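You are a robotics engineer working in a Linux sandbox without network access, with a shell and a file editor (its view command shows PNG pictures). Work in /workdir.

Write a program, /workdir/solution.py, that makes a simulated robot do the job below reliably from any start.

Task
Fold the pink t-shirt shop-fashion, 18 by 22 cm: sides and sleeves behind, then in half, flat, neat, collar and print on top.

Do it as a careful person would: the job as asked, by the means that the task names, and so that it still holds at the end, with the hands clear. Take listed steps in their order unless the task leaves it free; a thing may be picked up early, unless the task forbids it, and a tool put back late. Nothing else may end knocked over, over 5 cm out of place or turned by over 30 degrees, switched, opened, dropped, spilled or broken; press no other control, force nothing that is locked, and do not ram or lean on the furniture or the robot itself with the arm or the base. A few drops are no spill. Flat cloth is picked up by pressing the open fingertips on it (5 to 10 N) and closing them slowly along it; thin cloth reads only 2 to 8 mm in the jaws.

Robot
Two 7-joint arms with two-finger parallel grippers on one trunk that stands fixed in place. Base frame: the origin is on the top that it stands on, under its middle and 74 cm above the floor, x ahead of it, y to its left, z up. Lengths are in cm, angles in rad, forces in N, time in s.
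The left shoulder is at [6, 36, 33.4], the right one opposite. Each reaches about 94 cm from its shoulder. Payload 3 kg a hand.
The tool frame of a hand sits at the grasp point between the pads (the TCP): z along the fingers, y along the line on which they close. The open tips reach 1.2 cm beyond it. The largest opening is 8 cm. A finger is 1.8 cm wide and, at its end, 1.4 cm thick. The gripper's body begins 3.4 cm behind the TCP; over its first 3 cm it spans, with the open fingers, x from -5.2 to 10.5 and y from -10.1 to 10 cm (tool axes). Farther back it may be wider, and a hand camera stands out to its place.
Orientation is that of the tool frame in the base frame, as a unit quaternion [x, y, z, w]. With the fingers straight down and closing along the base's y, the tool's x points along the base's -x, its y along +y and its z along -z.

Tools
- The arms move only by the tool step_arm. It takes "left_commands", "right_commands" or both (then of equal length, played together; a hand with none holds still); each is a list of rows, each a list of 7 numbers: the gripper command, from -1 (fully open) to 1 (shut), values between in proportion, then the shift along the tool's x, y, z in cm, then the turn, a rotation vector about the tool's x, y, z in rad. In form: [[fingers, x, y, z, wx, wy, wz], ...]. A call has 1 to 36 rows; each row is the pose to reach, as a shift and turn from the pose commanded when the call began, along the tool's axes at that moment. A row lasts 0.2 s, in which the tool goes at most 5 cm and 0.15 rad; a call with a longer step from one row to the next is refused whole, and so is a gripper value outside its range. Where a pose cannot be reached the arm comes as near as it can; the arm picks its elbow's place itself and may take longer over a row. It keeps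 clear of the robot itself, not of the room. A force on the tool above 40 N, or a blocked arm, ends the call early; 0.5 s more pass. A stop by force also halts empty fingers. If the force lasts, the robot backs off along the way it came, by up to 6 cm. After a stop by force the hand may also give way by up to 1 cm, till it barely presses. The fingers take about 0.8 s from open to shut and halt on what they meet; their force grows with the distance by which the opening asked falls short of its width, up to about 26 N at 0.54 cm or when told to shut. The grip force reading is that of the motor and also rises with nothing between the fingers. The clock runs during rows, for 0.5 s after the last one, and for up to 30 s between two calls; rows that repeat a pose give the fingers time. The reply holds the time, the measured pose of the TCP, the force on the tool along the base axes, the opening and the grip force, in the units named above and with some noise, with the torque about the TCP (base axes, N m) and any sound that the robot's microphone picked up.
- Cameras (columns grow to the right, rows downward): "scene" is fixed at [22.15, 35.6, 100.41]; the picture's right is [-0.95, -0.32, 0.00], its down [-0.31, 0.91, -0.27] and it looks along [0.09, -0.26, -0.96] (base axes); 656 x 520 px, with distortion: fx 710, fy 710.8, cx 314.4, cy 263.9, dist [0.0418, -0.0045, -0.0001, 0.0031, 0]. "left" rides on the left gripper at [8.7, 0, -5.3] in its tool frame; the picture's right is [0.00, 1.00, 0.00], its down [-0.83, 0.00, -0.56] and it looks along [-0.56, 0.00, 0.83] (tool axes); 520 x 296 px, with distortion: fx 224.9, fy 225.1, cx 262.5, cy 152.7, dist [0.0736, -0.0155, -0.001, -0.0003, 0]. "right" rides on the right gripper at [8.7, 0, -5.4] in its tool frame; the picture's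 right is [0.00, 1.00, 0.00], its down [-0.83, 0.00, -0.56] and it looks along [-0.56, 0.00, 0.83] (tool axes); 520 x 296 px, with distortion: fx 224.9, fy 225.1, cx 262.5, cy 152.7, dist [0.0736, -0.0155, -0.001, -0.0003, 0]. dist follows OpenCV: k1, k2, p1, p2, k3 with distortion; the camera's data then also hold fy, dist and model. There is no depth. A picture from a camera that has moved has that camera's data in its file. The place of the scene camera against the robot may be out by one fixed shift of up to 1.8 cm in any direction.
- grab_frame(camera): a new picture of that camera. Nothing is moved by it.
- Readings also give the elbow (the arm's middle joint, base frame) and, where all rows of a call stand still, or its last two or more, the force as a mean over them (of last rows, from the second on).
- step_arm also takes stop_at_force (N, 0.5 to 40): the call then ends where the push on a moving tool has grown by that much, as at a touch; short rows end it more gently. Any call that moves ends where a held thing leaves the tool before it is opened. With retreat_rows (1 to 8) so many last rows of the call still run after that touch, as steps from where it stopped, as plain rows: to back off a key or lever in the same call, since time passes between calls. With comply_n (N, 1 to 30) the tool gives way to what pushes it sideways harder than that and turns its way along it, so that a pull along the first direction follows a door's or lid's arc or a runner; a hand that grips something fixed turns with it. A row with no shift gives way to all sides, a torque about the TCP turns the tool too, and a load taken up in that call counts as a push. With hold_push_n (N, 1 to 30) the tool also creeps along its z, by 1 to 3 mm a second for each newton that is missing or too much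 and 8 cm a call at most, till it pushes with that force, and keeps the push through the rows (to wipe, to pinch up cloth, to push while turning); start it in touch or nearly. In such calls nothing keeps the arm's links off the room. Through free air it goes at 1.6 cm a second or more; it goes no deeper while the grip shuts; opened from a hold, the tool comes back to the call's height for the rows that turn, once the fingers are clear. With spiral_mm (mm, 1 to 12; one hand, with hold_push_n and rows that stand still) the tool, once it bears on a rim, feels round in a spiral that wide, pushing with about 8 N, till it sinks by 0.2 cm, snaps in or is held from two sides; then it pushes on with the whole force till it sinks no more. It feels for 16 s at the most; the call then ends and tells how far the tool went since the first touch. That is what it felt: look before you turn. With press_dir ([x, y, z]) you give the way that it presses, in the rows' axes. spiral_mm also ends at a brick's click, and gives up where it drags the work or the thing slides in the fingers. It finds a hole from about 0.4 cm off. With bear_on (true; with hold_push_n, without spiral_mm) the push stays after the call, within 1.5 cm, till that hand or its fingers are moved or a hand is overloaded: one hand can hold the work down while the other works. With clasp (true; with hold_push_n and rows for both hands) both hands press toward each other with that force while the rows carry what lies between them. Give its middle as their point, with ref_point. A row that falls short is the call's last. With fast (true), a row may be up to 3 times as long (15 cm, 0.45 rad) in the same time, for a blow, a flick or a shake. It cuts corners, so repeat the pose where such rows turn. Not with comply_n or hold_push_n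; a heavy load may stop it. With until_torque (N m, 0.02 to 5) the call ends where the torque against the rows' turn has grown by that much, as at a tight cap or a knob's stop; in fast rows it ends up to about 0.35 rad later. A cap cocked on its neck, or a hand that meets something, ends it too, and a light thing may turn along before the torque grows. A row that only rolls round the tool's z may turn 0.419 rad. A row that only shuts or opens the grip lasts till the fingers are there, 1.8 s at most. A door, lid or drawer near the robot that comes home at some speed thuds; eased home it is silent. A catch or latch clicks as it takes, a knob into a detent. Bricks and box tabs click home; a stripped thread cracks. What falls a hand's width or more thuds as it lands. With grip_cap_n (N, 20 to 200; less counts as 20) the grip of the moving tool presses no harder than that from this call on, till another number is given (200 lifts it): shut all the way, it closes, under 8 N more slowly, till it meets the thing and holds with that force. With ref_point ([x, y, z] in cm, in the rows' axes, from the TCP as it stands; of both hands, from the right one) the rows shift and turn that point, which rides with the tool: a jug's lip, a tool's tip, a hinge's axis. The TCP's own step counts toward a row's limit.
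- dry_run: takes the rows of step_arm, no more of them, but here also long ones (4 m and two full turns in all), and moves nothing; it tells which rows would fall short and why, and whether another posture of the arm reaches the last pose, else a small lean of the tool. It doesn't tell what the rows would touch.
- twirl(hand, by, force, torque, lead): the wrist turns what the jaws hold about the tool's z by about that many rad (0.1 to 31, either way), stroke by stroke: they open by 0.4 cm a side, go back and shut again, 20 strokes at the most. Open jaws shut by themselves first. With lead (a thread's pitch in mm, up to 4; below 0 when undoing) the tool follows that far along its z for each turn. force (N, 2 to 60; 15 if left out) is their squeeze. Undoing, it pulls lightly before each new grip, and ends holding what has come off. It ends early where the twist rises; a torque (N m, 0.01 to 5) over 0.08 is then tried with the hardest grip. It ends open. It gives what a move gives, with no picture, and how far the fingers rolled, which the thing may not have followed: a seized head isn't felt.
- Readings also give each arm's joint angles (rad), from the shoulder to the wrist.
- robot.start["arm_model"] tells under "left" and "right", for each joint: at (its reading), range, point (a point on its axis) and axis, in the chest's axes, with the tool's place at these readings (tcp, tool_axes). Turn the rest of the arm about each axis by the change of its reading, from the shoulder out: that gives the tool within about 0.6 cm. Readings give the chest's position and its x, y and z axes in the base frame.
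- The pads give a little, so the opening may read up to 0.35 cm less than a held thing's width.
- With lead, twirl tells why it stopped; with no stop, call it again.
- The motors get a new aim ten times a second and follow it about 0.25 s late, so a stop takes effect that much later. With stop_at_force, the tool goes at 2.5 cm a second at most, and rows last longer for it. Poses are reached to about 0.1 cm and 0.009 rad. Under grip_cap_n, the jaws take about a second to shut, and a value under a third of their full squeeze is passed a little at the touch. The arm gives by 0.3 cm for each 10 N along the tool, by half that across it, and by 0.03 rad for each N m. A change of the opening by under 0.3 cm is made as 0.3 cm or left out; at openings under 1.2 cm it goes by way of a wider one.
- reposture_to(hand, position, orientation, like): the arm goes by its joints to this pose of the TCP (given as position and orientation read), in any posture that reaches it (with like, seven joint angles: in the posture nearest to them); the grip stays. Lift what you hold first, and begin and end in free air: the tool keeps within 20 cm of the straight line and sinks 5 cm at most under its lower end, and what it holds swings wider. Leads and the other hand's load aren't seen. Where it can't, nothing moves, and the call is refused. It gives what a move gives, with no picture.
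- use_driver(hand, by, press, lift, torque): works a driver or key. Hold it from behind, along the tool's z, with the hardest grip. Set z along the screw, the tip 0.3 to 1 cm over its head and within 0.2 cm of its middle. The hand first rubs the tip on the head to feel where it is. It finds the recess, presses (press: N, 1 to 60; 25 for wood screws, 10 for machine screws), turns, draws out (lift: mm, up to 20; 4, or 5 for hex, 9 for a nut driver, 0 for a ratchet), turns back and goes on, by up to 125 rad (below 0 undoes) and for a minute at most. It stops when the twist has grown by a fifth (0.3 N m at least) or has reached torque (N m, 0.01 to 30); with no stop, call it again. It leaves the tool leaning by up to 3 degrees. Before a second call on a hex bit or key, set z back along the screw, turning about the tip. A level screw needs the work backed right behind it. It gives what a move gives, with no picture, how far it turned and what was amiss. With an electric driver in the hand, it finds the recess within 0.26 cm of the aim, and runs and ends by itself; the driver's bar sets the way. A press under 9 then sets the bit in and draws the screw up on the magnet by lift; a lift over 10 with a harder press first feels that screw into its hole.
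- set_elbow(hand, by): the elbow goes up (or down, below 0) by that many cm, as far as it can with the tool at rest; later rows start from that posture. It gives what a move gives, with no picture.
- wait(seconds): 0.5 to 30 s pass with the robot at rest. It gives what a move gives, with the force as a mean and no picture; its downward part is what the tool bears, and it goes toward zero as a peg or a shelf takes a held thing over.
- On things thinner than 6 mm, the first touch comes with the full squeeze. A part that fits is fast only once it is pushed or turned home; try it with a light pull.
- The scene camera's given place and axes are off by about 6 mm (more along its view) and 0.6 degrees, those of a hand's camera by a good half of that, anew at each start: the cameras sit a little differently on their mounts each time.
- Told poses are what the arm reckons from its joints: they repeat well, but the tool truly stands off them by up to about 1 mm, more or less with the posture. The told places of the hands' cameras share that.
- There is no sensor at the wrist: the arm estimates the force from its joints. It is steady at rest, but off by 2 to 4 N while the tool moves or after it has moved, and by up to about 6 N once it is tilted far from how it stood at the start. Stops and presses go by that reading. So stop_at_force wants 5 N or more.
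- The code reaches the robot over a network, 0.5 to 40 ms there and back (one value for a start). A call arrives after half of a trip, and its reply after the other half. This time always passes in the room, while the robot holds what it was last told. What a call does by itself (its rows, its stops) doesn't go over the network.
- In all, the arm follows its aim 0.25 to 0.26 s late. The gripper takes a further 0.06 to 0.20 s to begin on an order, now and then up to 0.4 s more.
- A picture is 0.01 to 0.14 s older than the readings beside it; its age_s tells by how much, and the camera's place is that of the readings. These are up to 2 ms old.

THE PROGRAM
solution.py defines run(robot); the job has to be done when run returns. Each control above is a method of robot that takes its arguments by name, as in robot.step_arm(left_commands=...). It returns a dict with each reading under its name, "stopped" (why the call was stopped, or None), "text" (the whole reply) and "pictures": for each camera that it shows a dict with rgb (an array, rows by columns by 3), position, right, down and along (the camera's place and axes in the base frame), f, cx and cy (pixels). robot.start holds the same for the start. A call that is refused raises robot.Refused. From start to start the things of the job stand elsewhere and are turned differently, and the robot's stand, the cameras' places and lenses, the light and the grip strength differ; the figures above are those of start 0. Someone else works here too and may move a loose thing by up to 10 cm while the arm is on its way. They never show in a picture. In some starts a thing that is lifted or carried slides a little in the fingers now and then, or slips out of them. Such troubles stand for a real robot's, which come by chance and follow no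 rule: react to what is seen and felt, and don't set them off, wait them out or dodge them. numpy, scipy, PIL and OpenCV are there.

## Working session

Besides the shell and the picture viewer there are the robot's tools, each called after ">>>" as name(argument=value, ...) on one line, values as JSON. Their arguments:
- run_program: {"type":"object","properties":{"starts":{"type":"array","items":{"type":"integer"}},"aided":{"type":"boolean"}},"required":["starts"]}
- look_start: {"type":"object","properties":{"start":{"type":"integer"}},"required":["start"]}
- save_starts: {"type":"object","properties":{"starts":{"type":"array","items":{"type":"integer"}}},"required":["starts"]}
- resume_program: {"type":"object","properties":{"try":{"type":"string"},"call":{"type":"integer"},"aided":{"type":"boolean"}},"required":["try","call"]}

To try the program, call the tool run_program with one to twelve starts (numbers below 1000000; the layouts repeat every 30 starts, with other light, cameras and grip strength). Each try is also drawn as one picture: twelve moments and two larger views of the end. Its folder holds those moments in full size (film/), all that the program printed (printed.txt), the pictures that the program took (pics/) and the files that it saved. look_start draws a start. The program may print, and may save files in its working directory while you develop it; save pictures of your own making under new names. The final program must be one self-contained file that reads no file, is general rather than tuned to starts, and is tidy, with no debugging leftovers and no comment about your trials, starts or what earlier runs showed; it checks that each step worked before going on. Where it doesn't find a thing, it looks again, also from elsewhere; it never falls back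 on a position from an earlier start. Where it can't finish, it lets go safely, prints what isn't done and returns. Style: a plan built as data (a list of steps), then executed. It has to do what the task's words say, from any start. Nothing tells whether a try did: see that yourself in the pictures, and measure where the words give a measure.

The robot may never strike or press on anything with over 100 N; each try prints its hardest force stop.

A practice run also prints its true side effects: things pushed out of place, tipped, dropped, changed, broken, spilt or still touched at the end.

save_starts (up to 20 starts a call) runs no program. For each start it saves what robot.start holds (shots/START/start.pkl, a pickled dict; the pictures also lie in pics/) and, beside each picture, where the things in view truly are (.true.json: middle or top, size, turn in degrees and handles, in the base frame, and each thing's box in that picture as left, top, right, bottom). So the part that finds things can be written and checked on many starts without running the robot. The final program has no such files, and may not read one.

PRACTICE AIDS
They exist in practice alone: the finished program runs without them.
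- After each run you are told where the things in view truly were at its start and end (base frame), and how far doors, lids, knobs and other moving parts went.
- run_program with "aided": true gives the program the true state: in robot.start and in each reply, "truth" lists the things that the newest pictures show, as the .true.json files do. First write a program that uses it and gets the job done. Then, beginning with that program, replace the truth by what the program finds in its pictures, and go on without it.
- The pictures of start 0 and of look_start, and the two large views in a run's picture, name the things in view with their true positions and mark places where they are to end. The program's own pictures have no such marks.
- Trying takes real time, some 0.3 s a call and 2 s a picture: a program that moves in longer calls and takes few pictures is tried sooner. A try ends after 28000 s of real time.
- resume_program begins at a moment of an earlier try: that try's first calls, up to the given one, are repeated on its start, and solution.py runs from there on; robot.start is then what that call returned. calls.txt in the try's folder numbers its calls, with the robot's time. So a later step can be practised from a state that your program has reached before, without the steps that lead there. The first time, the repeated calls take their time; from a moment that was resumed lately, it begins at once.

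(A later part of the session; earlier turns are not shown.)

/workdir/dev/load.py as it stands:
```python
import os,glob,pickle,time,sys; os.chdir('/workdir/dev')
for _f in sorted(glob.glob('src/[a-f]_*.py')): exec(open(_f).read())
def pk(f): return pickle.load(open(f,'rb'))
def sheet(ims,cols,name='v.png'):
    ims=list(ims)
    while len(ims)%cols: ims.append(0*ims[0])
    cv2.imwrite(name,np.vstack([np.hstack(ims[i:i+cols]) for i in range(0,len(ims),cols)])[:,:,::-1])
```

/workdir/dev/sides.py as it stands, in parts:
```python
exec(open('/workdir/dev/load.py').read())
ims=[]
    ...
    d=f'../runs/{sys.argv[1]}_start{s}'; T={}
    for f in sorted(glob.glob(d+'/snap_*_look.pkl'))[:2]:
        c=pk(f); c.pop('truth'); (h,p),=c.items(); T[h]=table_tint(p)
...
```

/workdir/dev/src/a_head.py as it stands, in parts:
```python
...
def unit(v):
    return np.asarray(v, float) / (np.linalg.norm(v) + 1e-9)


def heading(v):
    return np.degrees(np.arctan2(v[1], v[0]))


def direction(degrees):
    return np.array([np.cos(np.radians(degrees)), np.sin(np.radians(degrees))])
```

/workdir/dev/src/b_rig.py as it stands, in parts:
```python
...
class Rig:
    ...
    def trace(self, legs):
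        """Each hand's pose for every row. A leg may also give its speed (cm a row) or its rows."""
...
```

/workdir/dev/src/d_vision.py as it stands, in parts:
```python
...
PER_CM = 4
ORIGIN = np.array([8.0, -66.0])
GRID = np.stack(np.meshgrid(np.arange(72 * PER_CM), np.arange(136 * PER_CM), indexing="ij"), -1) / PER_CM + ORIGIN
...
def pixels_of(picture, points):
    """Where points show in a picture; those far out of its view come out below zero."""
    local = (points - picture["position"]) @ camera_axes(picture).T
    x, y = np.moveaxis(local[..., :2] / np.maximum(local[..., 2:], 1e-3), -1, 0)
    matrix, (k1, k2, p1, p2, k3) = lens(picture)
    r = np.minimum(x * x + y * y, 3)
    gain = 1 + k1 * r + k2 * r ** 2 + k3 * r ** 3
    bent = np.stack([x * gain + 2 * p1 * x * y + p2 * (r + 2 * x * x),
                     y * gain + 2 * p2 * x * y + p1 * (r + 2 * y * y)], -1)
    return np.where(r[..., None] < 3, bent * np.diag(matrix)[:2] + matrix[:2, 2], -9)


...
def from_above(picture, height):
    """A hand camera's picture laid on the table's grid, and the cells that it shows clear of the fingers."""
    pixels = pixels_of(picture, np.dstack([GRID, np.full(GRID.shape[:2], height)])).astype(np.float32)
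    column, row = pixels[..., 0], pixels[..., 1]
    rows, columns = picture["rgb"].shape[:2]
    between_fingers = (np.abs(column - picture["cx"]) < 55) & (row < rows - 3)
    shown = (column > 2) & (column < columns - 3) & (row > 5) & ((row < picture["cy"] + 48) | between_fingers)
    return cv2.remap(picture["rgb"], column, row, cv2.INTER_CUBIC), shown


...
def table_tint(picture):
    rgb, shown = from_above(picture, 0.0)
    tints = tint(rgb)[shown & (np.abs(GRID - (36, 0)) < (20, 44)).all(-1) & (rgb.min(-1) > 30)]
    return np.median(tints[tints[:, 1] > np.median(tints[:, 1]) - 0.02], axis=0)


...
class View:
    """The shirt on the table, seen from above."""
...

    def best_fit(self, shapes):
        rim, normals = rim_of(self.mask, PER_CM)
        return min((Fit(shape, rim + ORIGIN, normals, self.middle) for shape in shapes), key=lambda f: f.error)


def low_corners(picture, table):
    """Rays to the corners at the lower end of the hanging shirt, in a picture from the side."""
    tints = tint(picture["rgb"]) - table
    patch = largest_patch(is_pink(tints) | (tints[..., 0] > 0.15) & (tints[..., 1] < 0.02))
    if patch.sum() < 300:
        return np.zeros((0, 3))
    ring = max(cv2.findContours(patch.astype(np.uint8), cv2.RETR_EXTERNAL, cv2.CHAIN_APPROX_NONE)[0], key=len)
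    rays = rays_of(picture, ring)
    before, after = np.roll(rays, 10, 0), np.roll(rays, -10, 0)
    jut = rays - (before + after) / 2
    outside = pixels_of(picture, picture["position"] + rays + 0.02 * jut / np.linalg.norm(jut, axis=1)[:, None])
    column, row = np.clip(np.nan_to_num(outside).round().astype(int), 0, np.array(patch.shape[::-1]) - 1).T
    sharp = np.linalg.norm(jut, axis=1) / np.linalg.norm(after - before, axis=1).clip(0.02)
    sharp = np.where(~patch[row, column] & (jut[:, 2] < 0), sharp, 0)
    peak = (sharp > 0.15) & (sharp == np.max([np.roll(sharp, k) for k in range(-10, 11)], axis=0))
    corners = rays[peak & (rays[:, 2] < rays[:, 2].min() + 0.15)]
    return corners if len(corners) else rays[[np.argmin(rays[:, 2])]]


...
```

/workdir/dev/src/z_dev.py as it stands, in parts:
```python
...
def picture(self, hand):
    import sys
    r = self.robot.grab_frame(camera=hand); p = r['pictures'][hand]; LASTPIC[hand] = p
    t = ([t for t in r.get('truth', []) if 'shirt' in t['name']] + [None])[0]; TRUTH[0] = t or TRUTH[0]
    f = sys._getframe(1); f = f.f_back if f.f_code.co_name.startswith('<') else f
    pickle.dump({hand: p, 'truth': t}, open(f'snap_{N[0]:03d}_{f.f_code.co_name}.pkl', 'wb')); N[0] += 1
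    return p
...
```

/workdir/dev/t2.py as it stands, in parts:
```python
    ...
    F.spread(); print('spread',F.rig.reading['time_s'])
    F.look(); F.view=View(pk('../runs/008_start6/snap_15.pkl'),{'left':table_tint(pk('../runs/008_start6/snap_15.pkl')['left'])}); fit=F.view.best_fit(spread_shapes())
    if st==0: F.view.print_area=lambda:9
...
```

View /workdir/dev/v.png

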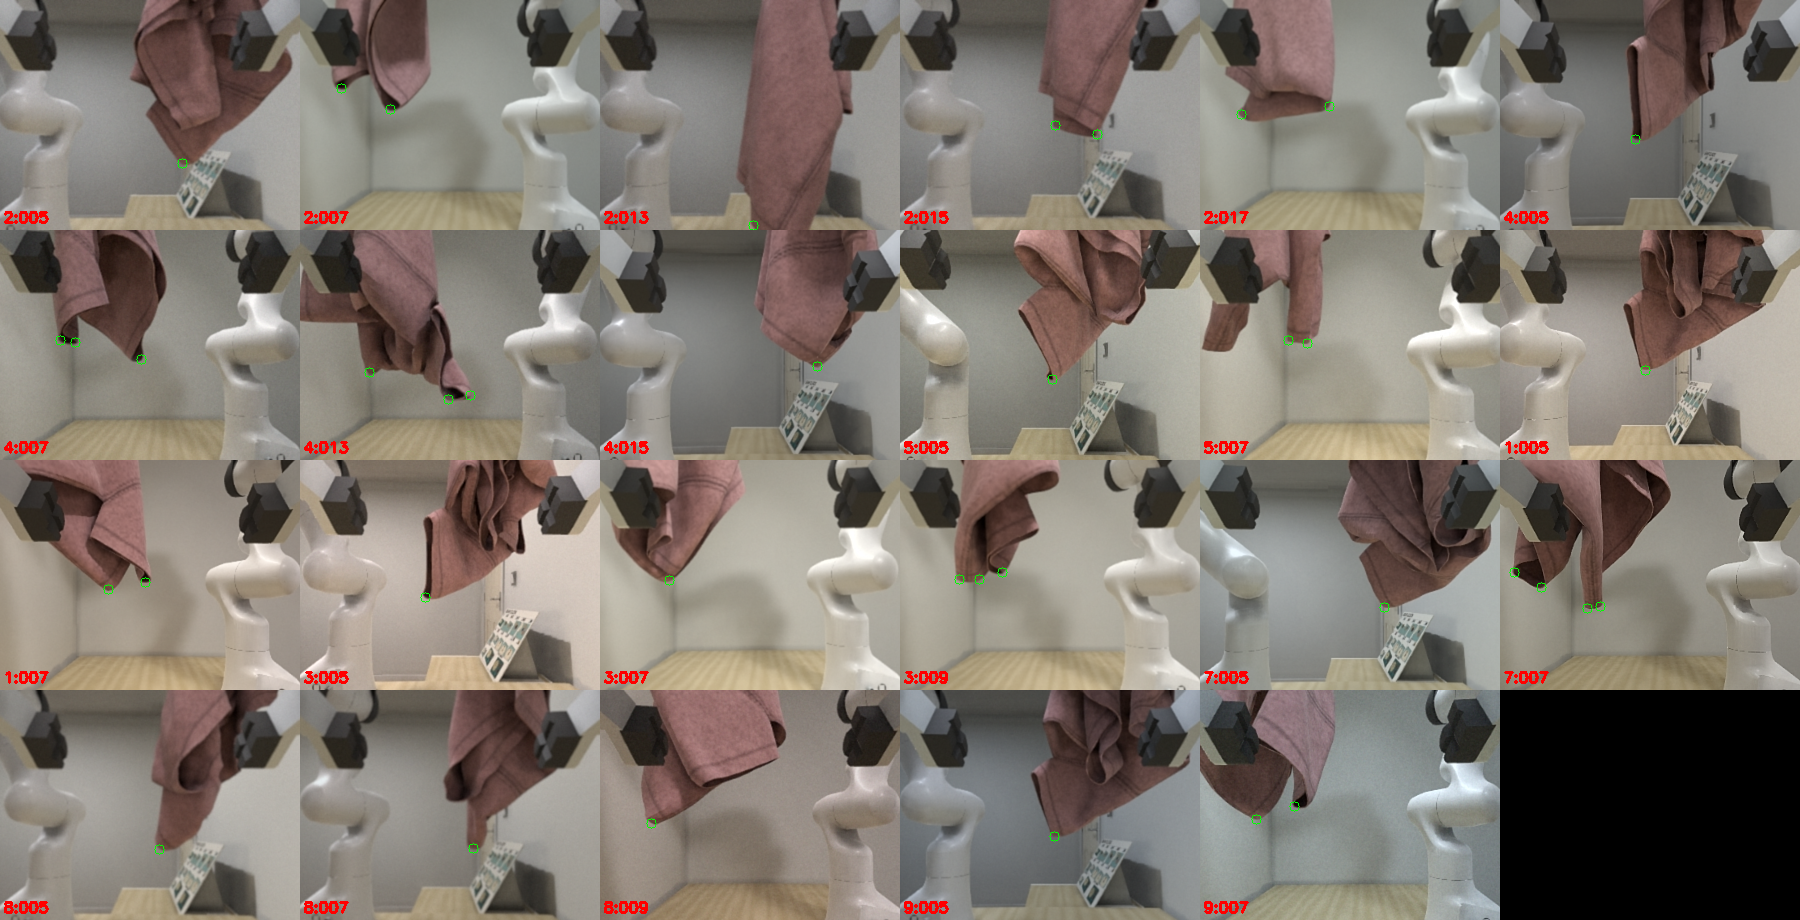

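```bash
cd /workdir/dev; cp -r src src_009
cat > src/c_shape.py <<'E'


# ---------------------------------------------------------------- the shirt's outline

# The flat shirt: u runs across it from the middle, v down from the top of the collar.
MARKS = {"nape": (0.0, 1.6), "collar": (2.8, 1.3), "neck": (5.4, 0.0), "seam": (14.8, 4.7), "arm": (18.5, 6.8),
         "tip": (24.7, 10.3), "cuff": (19.5, 18.9), "pit": (16.1, 17.6), "waist": (16.1, 24.0),
         "corner": (16.1, 44.0), "hem": (0.0, 44.0)}
LENGTH = MARKS["hem"][1]


def mark(name, side=1):
    return np.array(MARKS[name]) * (side, 1)


def marks(names, side):
    return [mark(name, side) for name in names.split()]


def evenly(line, step=1.0):
    """Points at even steps along a line, and the normals to its right."""
    line = np.array(line, float)
    run = np.r_[0, np.cumsum(np.linalg.norm(np.diff(line, axis=0), axis=1))]
    points = np.stack([np.interp(np.arange(0, run[-1], step), run, line[:, k]) for k in (0, 1)], 1)
    along = np.gradient(points, axis=0)
    return points, along[:, ::-1] * (1, -1) / np.linalg.norm(along, axis=1, keepdims=True).clip(1e-9)


def stretch_of(names, other_names, side=1):
    """A stretch of the outline, counter-clockwise: down one side to the hem's middle or up to the nape, and on."""
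    line = marks(names, side) + marks(other_names, -side)
    first, second = line[0] - (0, 22), line[1] - (0, 22)
    return line if first[0] * second[1] > first[1] * second[0] else line[::-1]


WHOLE = stretch_of("nape collar neck seam tip cuff pit corner", "corner pit cuff tip seam neck collar nape")
HEM_END = stretch_of("waist corner", "corner waist")
YOKES = [stretch_of("cuff tip seam neck collar nape", "collar neck seam arm", side) for side in (1, -1)]


def rigid(a, b, weights):
    """The turn and shift that bring points a nearest to points b."""
    mean_a, mean_b = weights @ a / weights.sum(), weights @ b / weights.sum()
    cov = (weights[:, None] * (a - mean_a)).T @ (b - mean_b)
    cos, sin = direction(heading((np.trace(cov), cov[0, 1] - cov[1, 0])))
    turn = np.array([[cos, -sin], [sin, cos]])
    return turn, mean_b - turn @ mean_a


class Fit:
    """A stretch of the shirt's outline, laid on the rim that is seen where it fits best."""

    def __init__(self, stretch, rim, normals):
        self.own, self.own_normals = evenly(stretch)
        self.rim, self.normals = rim, normals
        self.tree = cKDTree(np.c_[rim, 1.5 * normals])
        starts = []
        for first in range(0, len(rim), 2):
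            seen = rim[(first + 2 * np.arange(len(self.own))) % len(rim)]
            turn, shift = rigid(self.own, seen, np.ones(len(seen)))
            starts.append((np.linalg.norm(self.own @ turn.T + shift - seen, axis=1).mean(), first, turn, shift))
        tries = [self.settle(turn, shift) for _, _, turn, shift in sorted(starts)[:24]]
        self.error, self.turn, self.shift = min(tries, key=lambda t: t[0])

    def settle(self, turn, shift):
        for _ in range(12):
            gaps, nearest = self.tree.query(np.c_[self.own @ turn.T + shift, 1.5 * self.own_normals @ turn.T])
            turn, shift = rigid(self.own, self.rim[nearest], 1 / np.maximum(gaps, 0.8))
        return np.sqrt(np.mean(gaps ** 2)), turn, shift

    def place(self, point):
        """Where a point of the flat shirt would lie on the table."""
        return np.asarray(point, float) @ self.turn.T + self.shift

    def way(self, vector):
        return self.turn @ unit(vector)

    def edge(self, point, outward):
        """The point of the rim that matches a point on the shirt's edge."""
        return self.rim[self.tree.query(np.r_[self.place(point), 1.5 * self.way(outward)])[1]]

    def corner(self, point, outward, within=5.0):
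        """The point of the rim that juts out most near a corner of the shirt."""
        gaps = np.linalg.norm(self.rim - self.place(point), axis=1)
        return self.rim[np.argmax(self.rim @ self.way(outward) - 0.2 * gaps - 2 * np.maximum(gaps - within, 0))]
E
python3 - <<'E'
p='/workdir/dev/src/d_vision.py'
s=open(p).read()
i=s.index('    def best_fit'); j=s.index('def low_corners')
s=s[:i]+'''    def fit(self, *stretches):
        contour = max(cv2.findContours(self.mask.astype(np.uint8), cv2.RETR_EXTERNAL, cv2.CHAIN_APPROX_NONE)[0], key=len)
        ring = contour[::-1, 0, ::-1] / PER_CM + ORIGIN
        ring = sum(np.roll(ring, k, 0) for k in range(-2, 3)) / 5
        if cv2.contourArea(ring.astype(np.float32), oriented=True) < 0:
            ring = ring[::-1]
        rim, normals = evenly(ring, 0.5)
        return min((Fit(stretch, rim, normals) for stretch in stretches), key=lambda fit: fit.error)


'''+s[j:]
s=s.replace('''    between_fingers = (np.abs(column - picture["cx"]) < 55) & (row < rows - 3)''','''    between_fingers = (np.abs(column - picture["cx"]) < 58) & (row < rows - 3)''')
open(p,'w').write(s)
E
cat > t3.py <<'E'
exec(open('/workdir/dev/load.py').read())
def views(run,starts=None):
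    for d in sorted(glob.glob(f'../runs/{run}_start*'),key=lambda d:int(d.split('start')[-1])):
        s=d.split('start')[-1]
        if starts and s not in starts: continue
        if run=='008':
            if os.path.exists(d+'/snap_15.pkl'):
                c=pk(d+'/snap_15.pkl'); yield f'8/{s}',View(c,{'left':table_tint(c['left'])}),c,None
            continue
        fs=sorted(glob.glob(d+'/snap_*_look.pkl')); T=None
        for k in range(len(fs)//2):
            c={**pk(fs[2*k]),**pk(fs[2*k+1])}; t=c.pop('truth'); T=T or {h:table_tint(p) for h,p in c.items()}
            yield f'{s}:{k}',View(c,T),c,t
px=lambda p: tuple(np.round((np.array(p[:2]) - ORIGIN) * PER_CM).astype(int)[::-1].tolist())
def base(c):
    acc,ws=0,1e-6
    for p in c.values():
        rgb,shown=from_above(p,.5); w=(shown*np.exp(-np.sum((GRID-p['position'][:2])**2,-1)/12**2)*1e4+shown*1e-3)[...,None]; acc=acc+w*rgb; ws=ws+w
    return np.ascontiguousarray((acc/ws).astype(np.uint8))
def crop(im,txt):
    im=np.ascontiguousarray(im[::-1,::-1][50:,150:410]); cv2.putText(im,txt,(3,232),0,.42,(255,255,255),1); return im
if len(sys.argv)==1 and 't3' in sys.argv[0]:
  ims=[]
  for run in('008','009'):
    for n,V,c,t in views(run):
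        if V.area<480: continue
        t0=time.time(); Y,H,W=V.fit(*YOKES),V.fit(HEM_END),V.fit(WHOLE)
        ins=V.depth>1; r,y=(V.tints[ins]-np.median(V.tints[ins],0)).T
        print(n,round(V.area),*[round(f.error,2) for f in(Y,H,W)],'neck',t and np.linalg.norm(Y.place(mark('nape'))-t['neck'][:2]).round(1),'tint',[round(np.sum(r>k)/16,1) for k in(.15,.2,.25)],[round(np.sum(r<-k)/16,1) for k in(.15,.2,.25)],round(time.time()-t0,2))
        im=base(c)
        for f,col in((Y,(0,255,0)),(H,(0,255,255))):
            if f.error<2:
                for p in f.place(f.own): cv2.circle(im,px(p),1,col,-1)
        ims.append(crop(im,f'{n} Y{Y.error:.2f} H{H.error:.2f}'))
  sheet(ims,7)
E
python3 t3.py
```

```text
8/0 882 1.83 0.94 5.96 neck None tint [np.float64(0.0), np.float64(0.0), np.float64(0.0)] [np.float64(0.0), np.float64(0.0), np.float64(0.0)] 0.26
8/1 916 1.22 2.33 6.63 neck None tint [np.float64(0.0), np.float64(0.0), np.float64(0.0)] [np.float64(0.0), np.float64(0.0), np.float64(0.0)] 0.12
8/2 969 1.07 2.02 5.85 neck None tint [np.float64(0.0), np.float64(0.0), np.float64(0.0)] [np.float64(0.0), np.float64(0.0), np.float64(0.0)] 0.2
8/6 928 0.91 2.09 6.34 neck None tint [np.float64(0.0), np.float64(0.0), np.float64(0.0)] [np.float64(0.0), np.float64(0.0), np.float64(0.0)] 0.2
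8/8 930 0.95 2.11 6.38 neck None tint [np.float64(0.0), np.float64(0.0), np.float64(0.0)] [np.float64(0.0), np.float64(0.0), np.float64(0.0)] 0.2
8/12 995 1.21 2.27 5.85 neck None tint [np.float64(0.0), np.float64(0.0), np.float64(0.0)] [np.float64(0.0), np.float64(0.0), np.float64(0.0)] 0.2
8/14 595 1.95 2.6 9.12 neck None tint [np.float64(0.0), np.float64(0.0), np.float64(0.0)] [np.float64(0.0), np.float64(0.0), np.float64(0.0)] 0.2
8/27 867 0.73 2.19 7.17 neck None tint [np.float64(0.0), np.float64(0.0), np.float64(0.0)] [np.float64(0.0), np.float64(0.0), np.float64(0.0)] 0.19
1:1 1089 1.91 0.57 3.63 neck 12.2 tint [np.float64(17.8), np.float64(9.7), np.float64(4.3)] [np.float64(13.1), np.float64(9.3), np.float64(5.6)] 0.21
1:2 1088 1.94 0.61 3.67 neck 11.5 tint [np.float64(16.9), np.float64(9.7), np.float64(4.3)] [np.float64(13.1), np.float64(8.9), np.float64(5.2)] 0.21
1:3 958 1.37 2.11 4.55 neck 15.2 tint [np.float64(0.0), np.float64(0.0), np.float64(0.0)] [np.float64(0.0), np.float64(0.0), np.float64(0.0)] 0.2
1:4 598 1.42 2.09 8.88 neck 16.4 tint [np.float64(0.0), np.float64(0.0), np.float64(0.0)] [np.float64(0.0), np.float64(0.0), np.float64(0.0)] 0.19
2:1 541 1.39 2.73 9.88 neck 1.9 tint [np.float64(0.0), np.float64(0.0), np.float64(0.0)] [np.float64(0.0), np.float64(0.0), np.float64(0.0)] 0.21
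2:2 750 1.46 2.15 8.07 neck 7.8 tint [np.float64(0.0), np.float64(0.0), np.float64(0.0)] [np.float64(0.0), np.float64(0.0), np.float64(0.0)] 0.2
3:1 851 0.59 2.0 6.96 neck 1.1 tint [np.float64(0.0), np.float64(0.0), np.float64(0.0)] [np.float64(0.0), np.float64(0.0), np.float64(0.0)] 0.2
3:2 832 1.37 1.68 5.87 neck 21.0 tint [np.float64(0.0), np.float64(0.0), np.float64(0.0)] [np.float64(0.0), np.float64(0.0), np.float64(0.0)] 0.12
3:3 628 1.34 1.85 8.03 neck 20.9 tint [np.float64(0.0), np.float64(0.0), np.float64(0.0)] [np.float64(0.0), np.float64(0.0), np.float64(0.0)] 0.11
4:1 1030 1.32 0.75 4.31 neck 13.2 tint [np.float64(0.0), np.float64(0.0), np.float64(0.0)] [np.float64(0.0), np.float64(0.0), np.float64(0.0)] 0.26
4:2 644 1.9 2.95 8.91 neck 4.2 tint [np.float64(0.0), np.float64(0.0), np.float64(0.0)] [np.float64(0.0), np.float64(0.0), np.float64(0.0)] 0.13
5:1 764 1.76 1.74 7.57 neck 8.7 tint [np.float64(0.0), np.float64(0.0), np.float64(0.0)] [np.float64(0.2), np.float64(0.0), np.float64(0.0)] 0.13
5:2 966 0.63 1.63 5.21 neck 0.6 tint [np.float64(18.1), np.float64(10.9), np.float64(5.8)] [np.float64(12.0), np.float64(8.4), np.float64(4.8)] 0.12
6:2 798 0.98 2.01 7.51 neck 1.8 tint [np.float64(0.0), np.float64(0.0), np.float64(0.0)] [np.float64(0.0), np.float64(0.0), np.float64(0.0)] 0.12
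6:3 492 1.86 3.12 9.63 neck 22.1 tint [np.float64(0.0), np.float64(0.0), np.float64(0.0)] [np.float64(0.0), np.float64(0.0), np.float64(0.0)] 0.14
7:1 917 0.55 2.14 6.21 neck 0.9 tint [np.float64(0.0), np.float64(0.0), np.float64(0.0)] [np.float64(0.0), np.float64(0.0), np.float64(0.0)] 0.13
7:2 841 1.82 1.06 6.61 neck 9.6 tint [np.float64(0.0), np.float64(0.0), np.float64(0.0)] [np.float64(0.0), np.float64(0.0), np.float64(0.0)] 0.12
8:1 803 0.91 1.85 6.99 neck 0.8 tint [np.float64(0.0), np.float64(0.0), np.float64(0.0)] [np.float64(0.0), np.float64(0.0), np.float64(0.0)] 0.12
8:2 875 1.79 1.14 5.13 neck 24.8 tint [np.float64(0.0), np.float64(0.0), np.float64(0.0)] [np.float64(0.0), np.float64(0.0), np.float64(0.0)] 0.12
9:1 848 0.75 2.06 6.91 neck 1.6 tint [np.float64(0.0), np.float64(0.0), np.float64(0.0)] [np.float64(0.0), np.float64(0.0), np.float64(0.0)] 0.12
9:2 681 1.16 1.8 7.35 neck 29.9 tint [np.float64(0.0), np.float64(0.0), np.float64(0.0)] [np.float64(0.0), np.float64(0.0), np.float64(0.0)] 0.12
10:1 1089 0.68 1.64 4.66 neck 0.5 tint [np.float64(0.0), np.float64(0.0), np.float64(0.0)] [np.float64(0.0), np.float64(0.0), np.float64(0.0)] 0.13
10:2 935 1.58 1.69 4.54 neck 25.3 tint [np.float64(0.0), np.float64(0.0), np.float64(0.0)] [np.float64(0.0), np.float64(0.0), np.float64(0.0)] 0.12
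10:3 629 1.43 1.97 7.92 neck 25.4 tint [np.float64(0.0), np.float64(0.0), np.float64(0.0)] [np.float64(0.0), np.float64(0.0), np.float64(0.0)] 0.14
11:1 854 0.73 2.09 7.02 neck 1.9 tint [np.float64(0.0), np.float64(0.0), np.float64(0.0)] [np.float64(0.0), np.float64(0.0), np.float64(0.0)] 0.12
11:2 854 0.69 2.07 7.0 neck 2.3 tint [np.float64(0.0), np.float64(0.0), np.float64(0.0)] [np.float64(0.0), np.float64(0.0), np.float64(0.0)] 0.13
11:3 696 1.83 1.31 7.03 neck 3.3 tint [np.float64(0.0), np.float64(0.0), np.float64(0.0)] [np.float64(0.0), np.float64(0.0), np.float64(0.0)] 0.14
```

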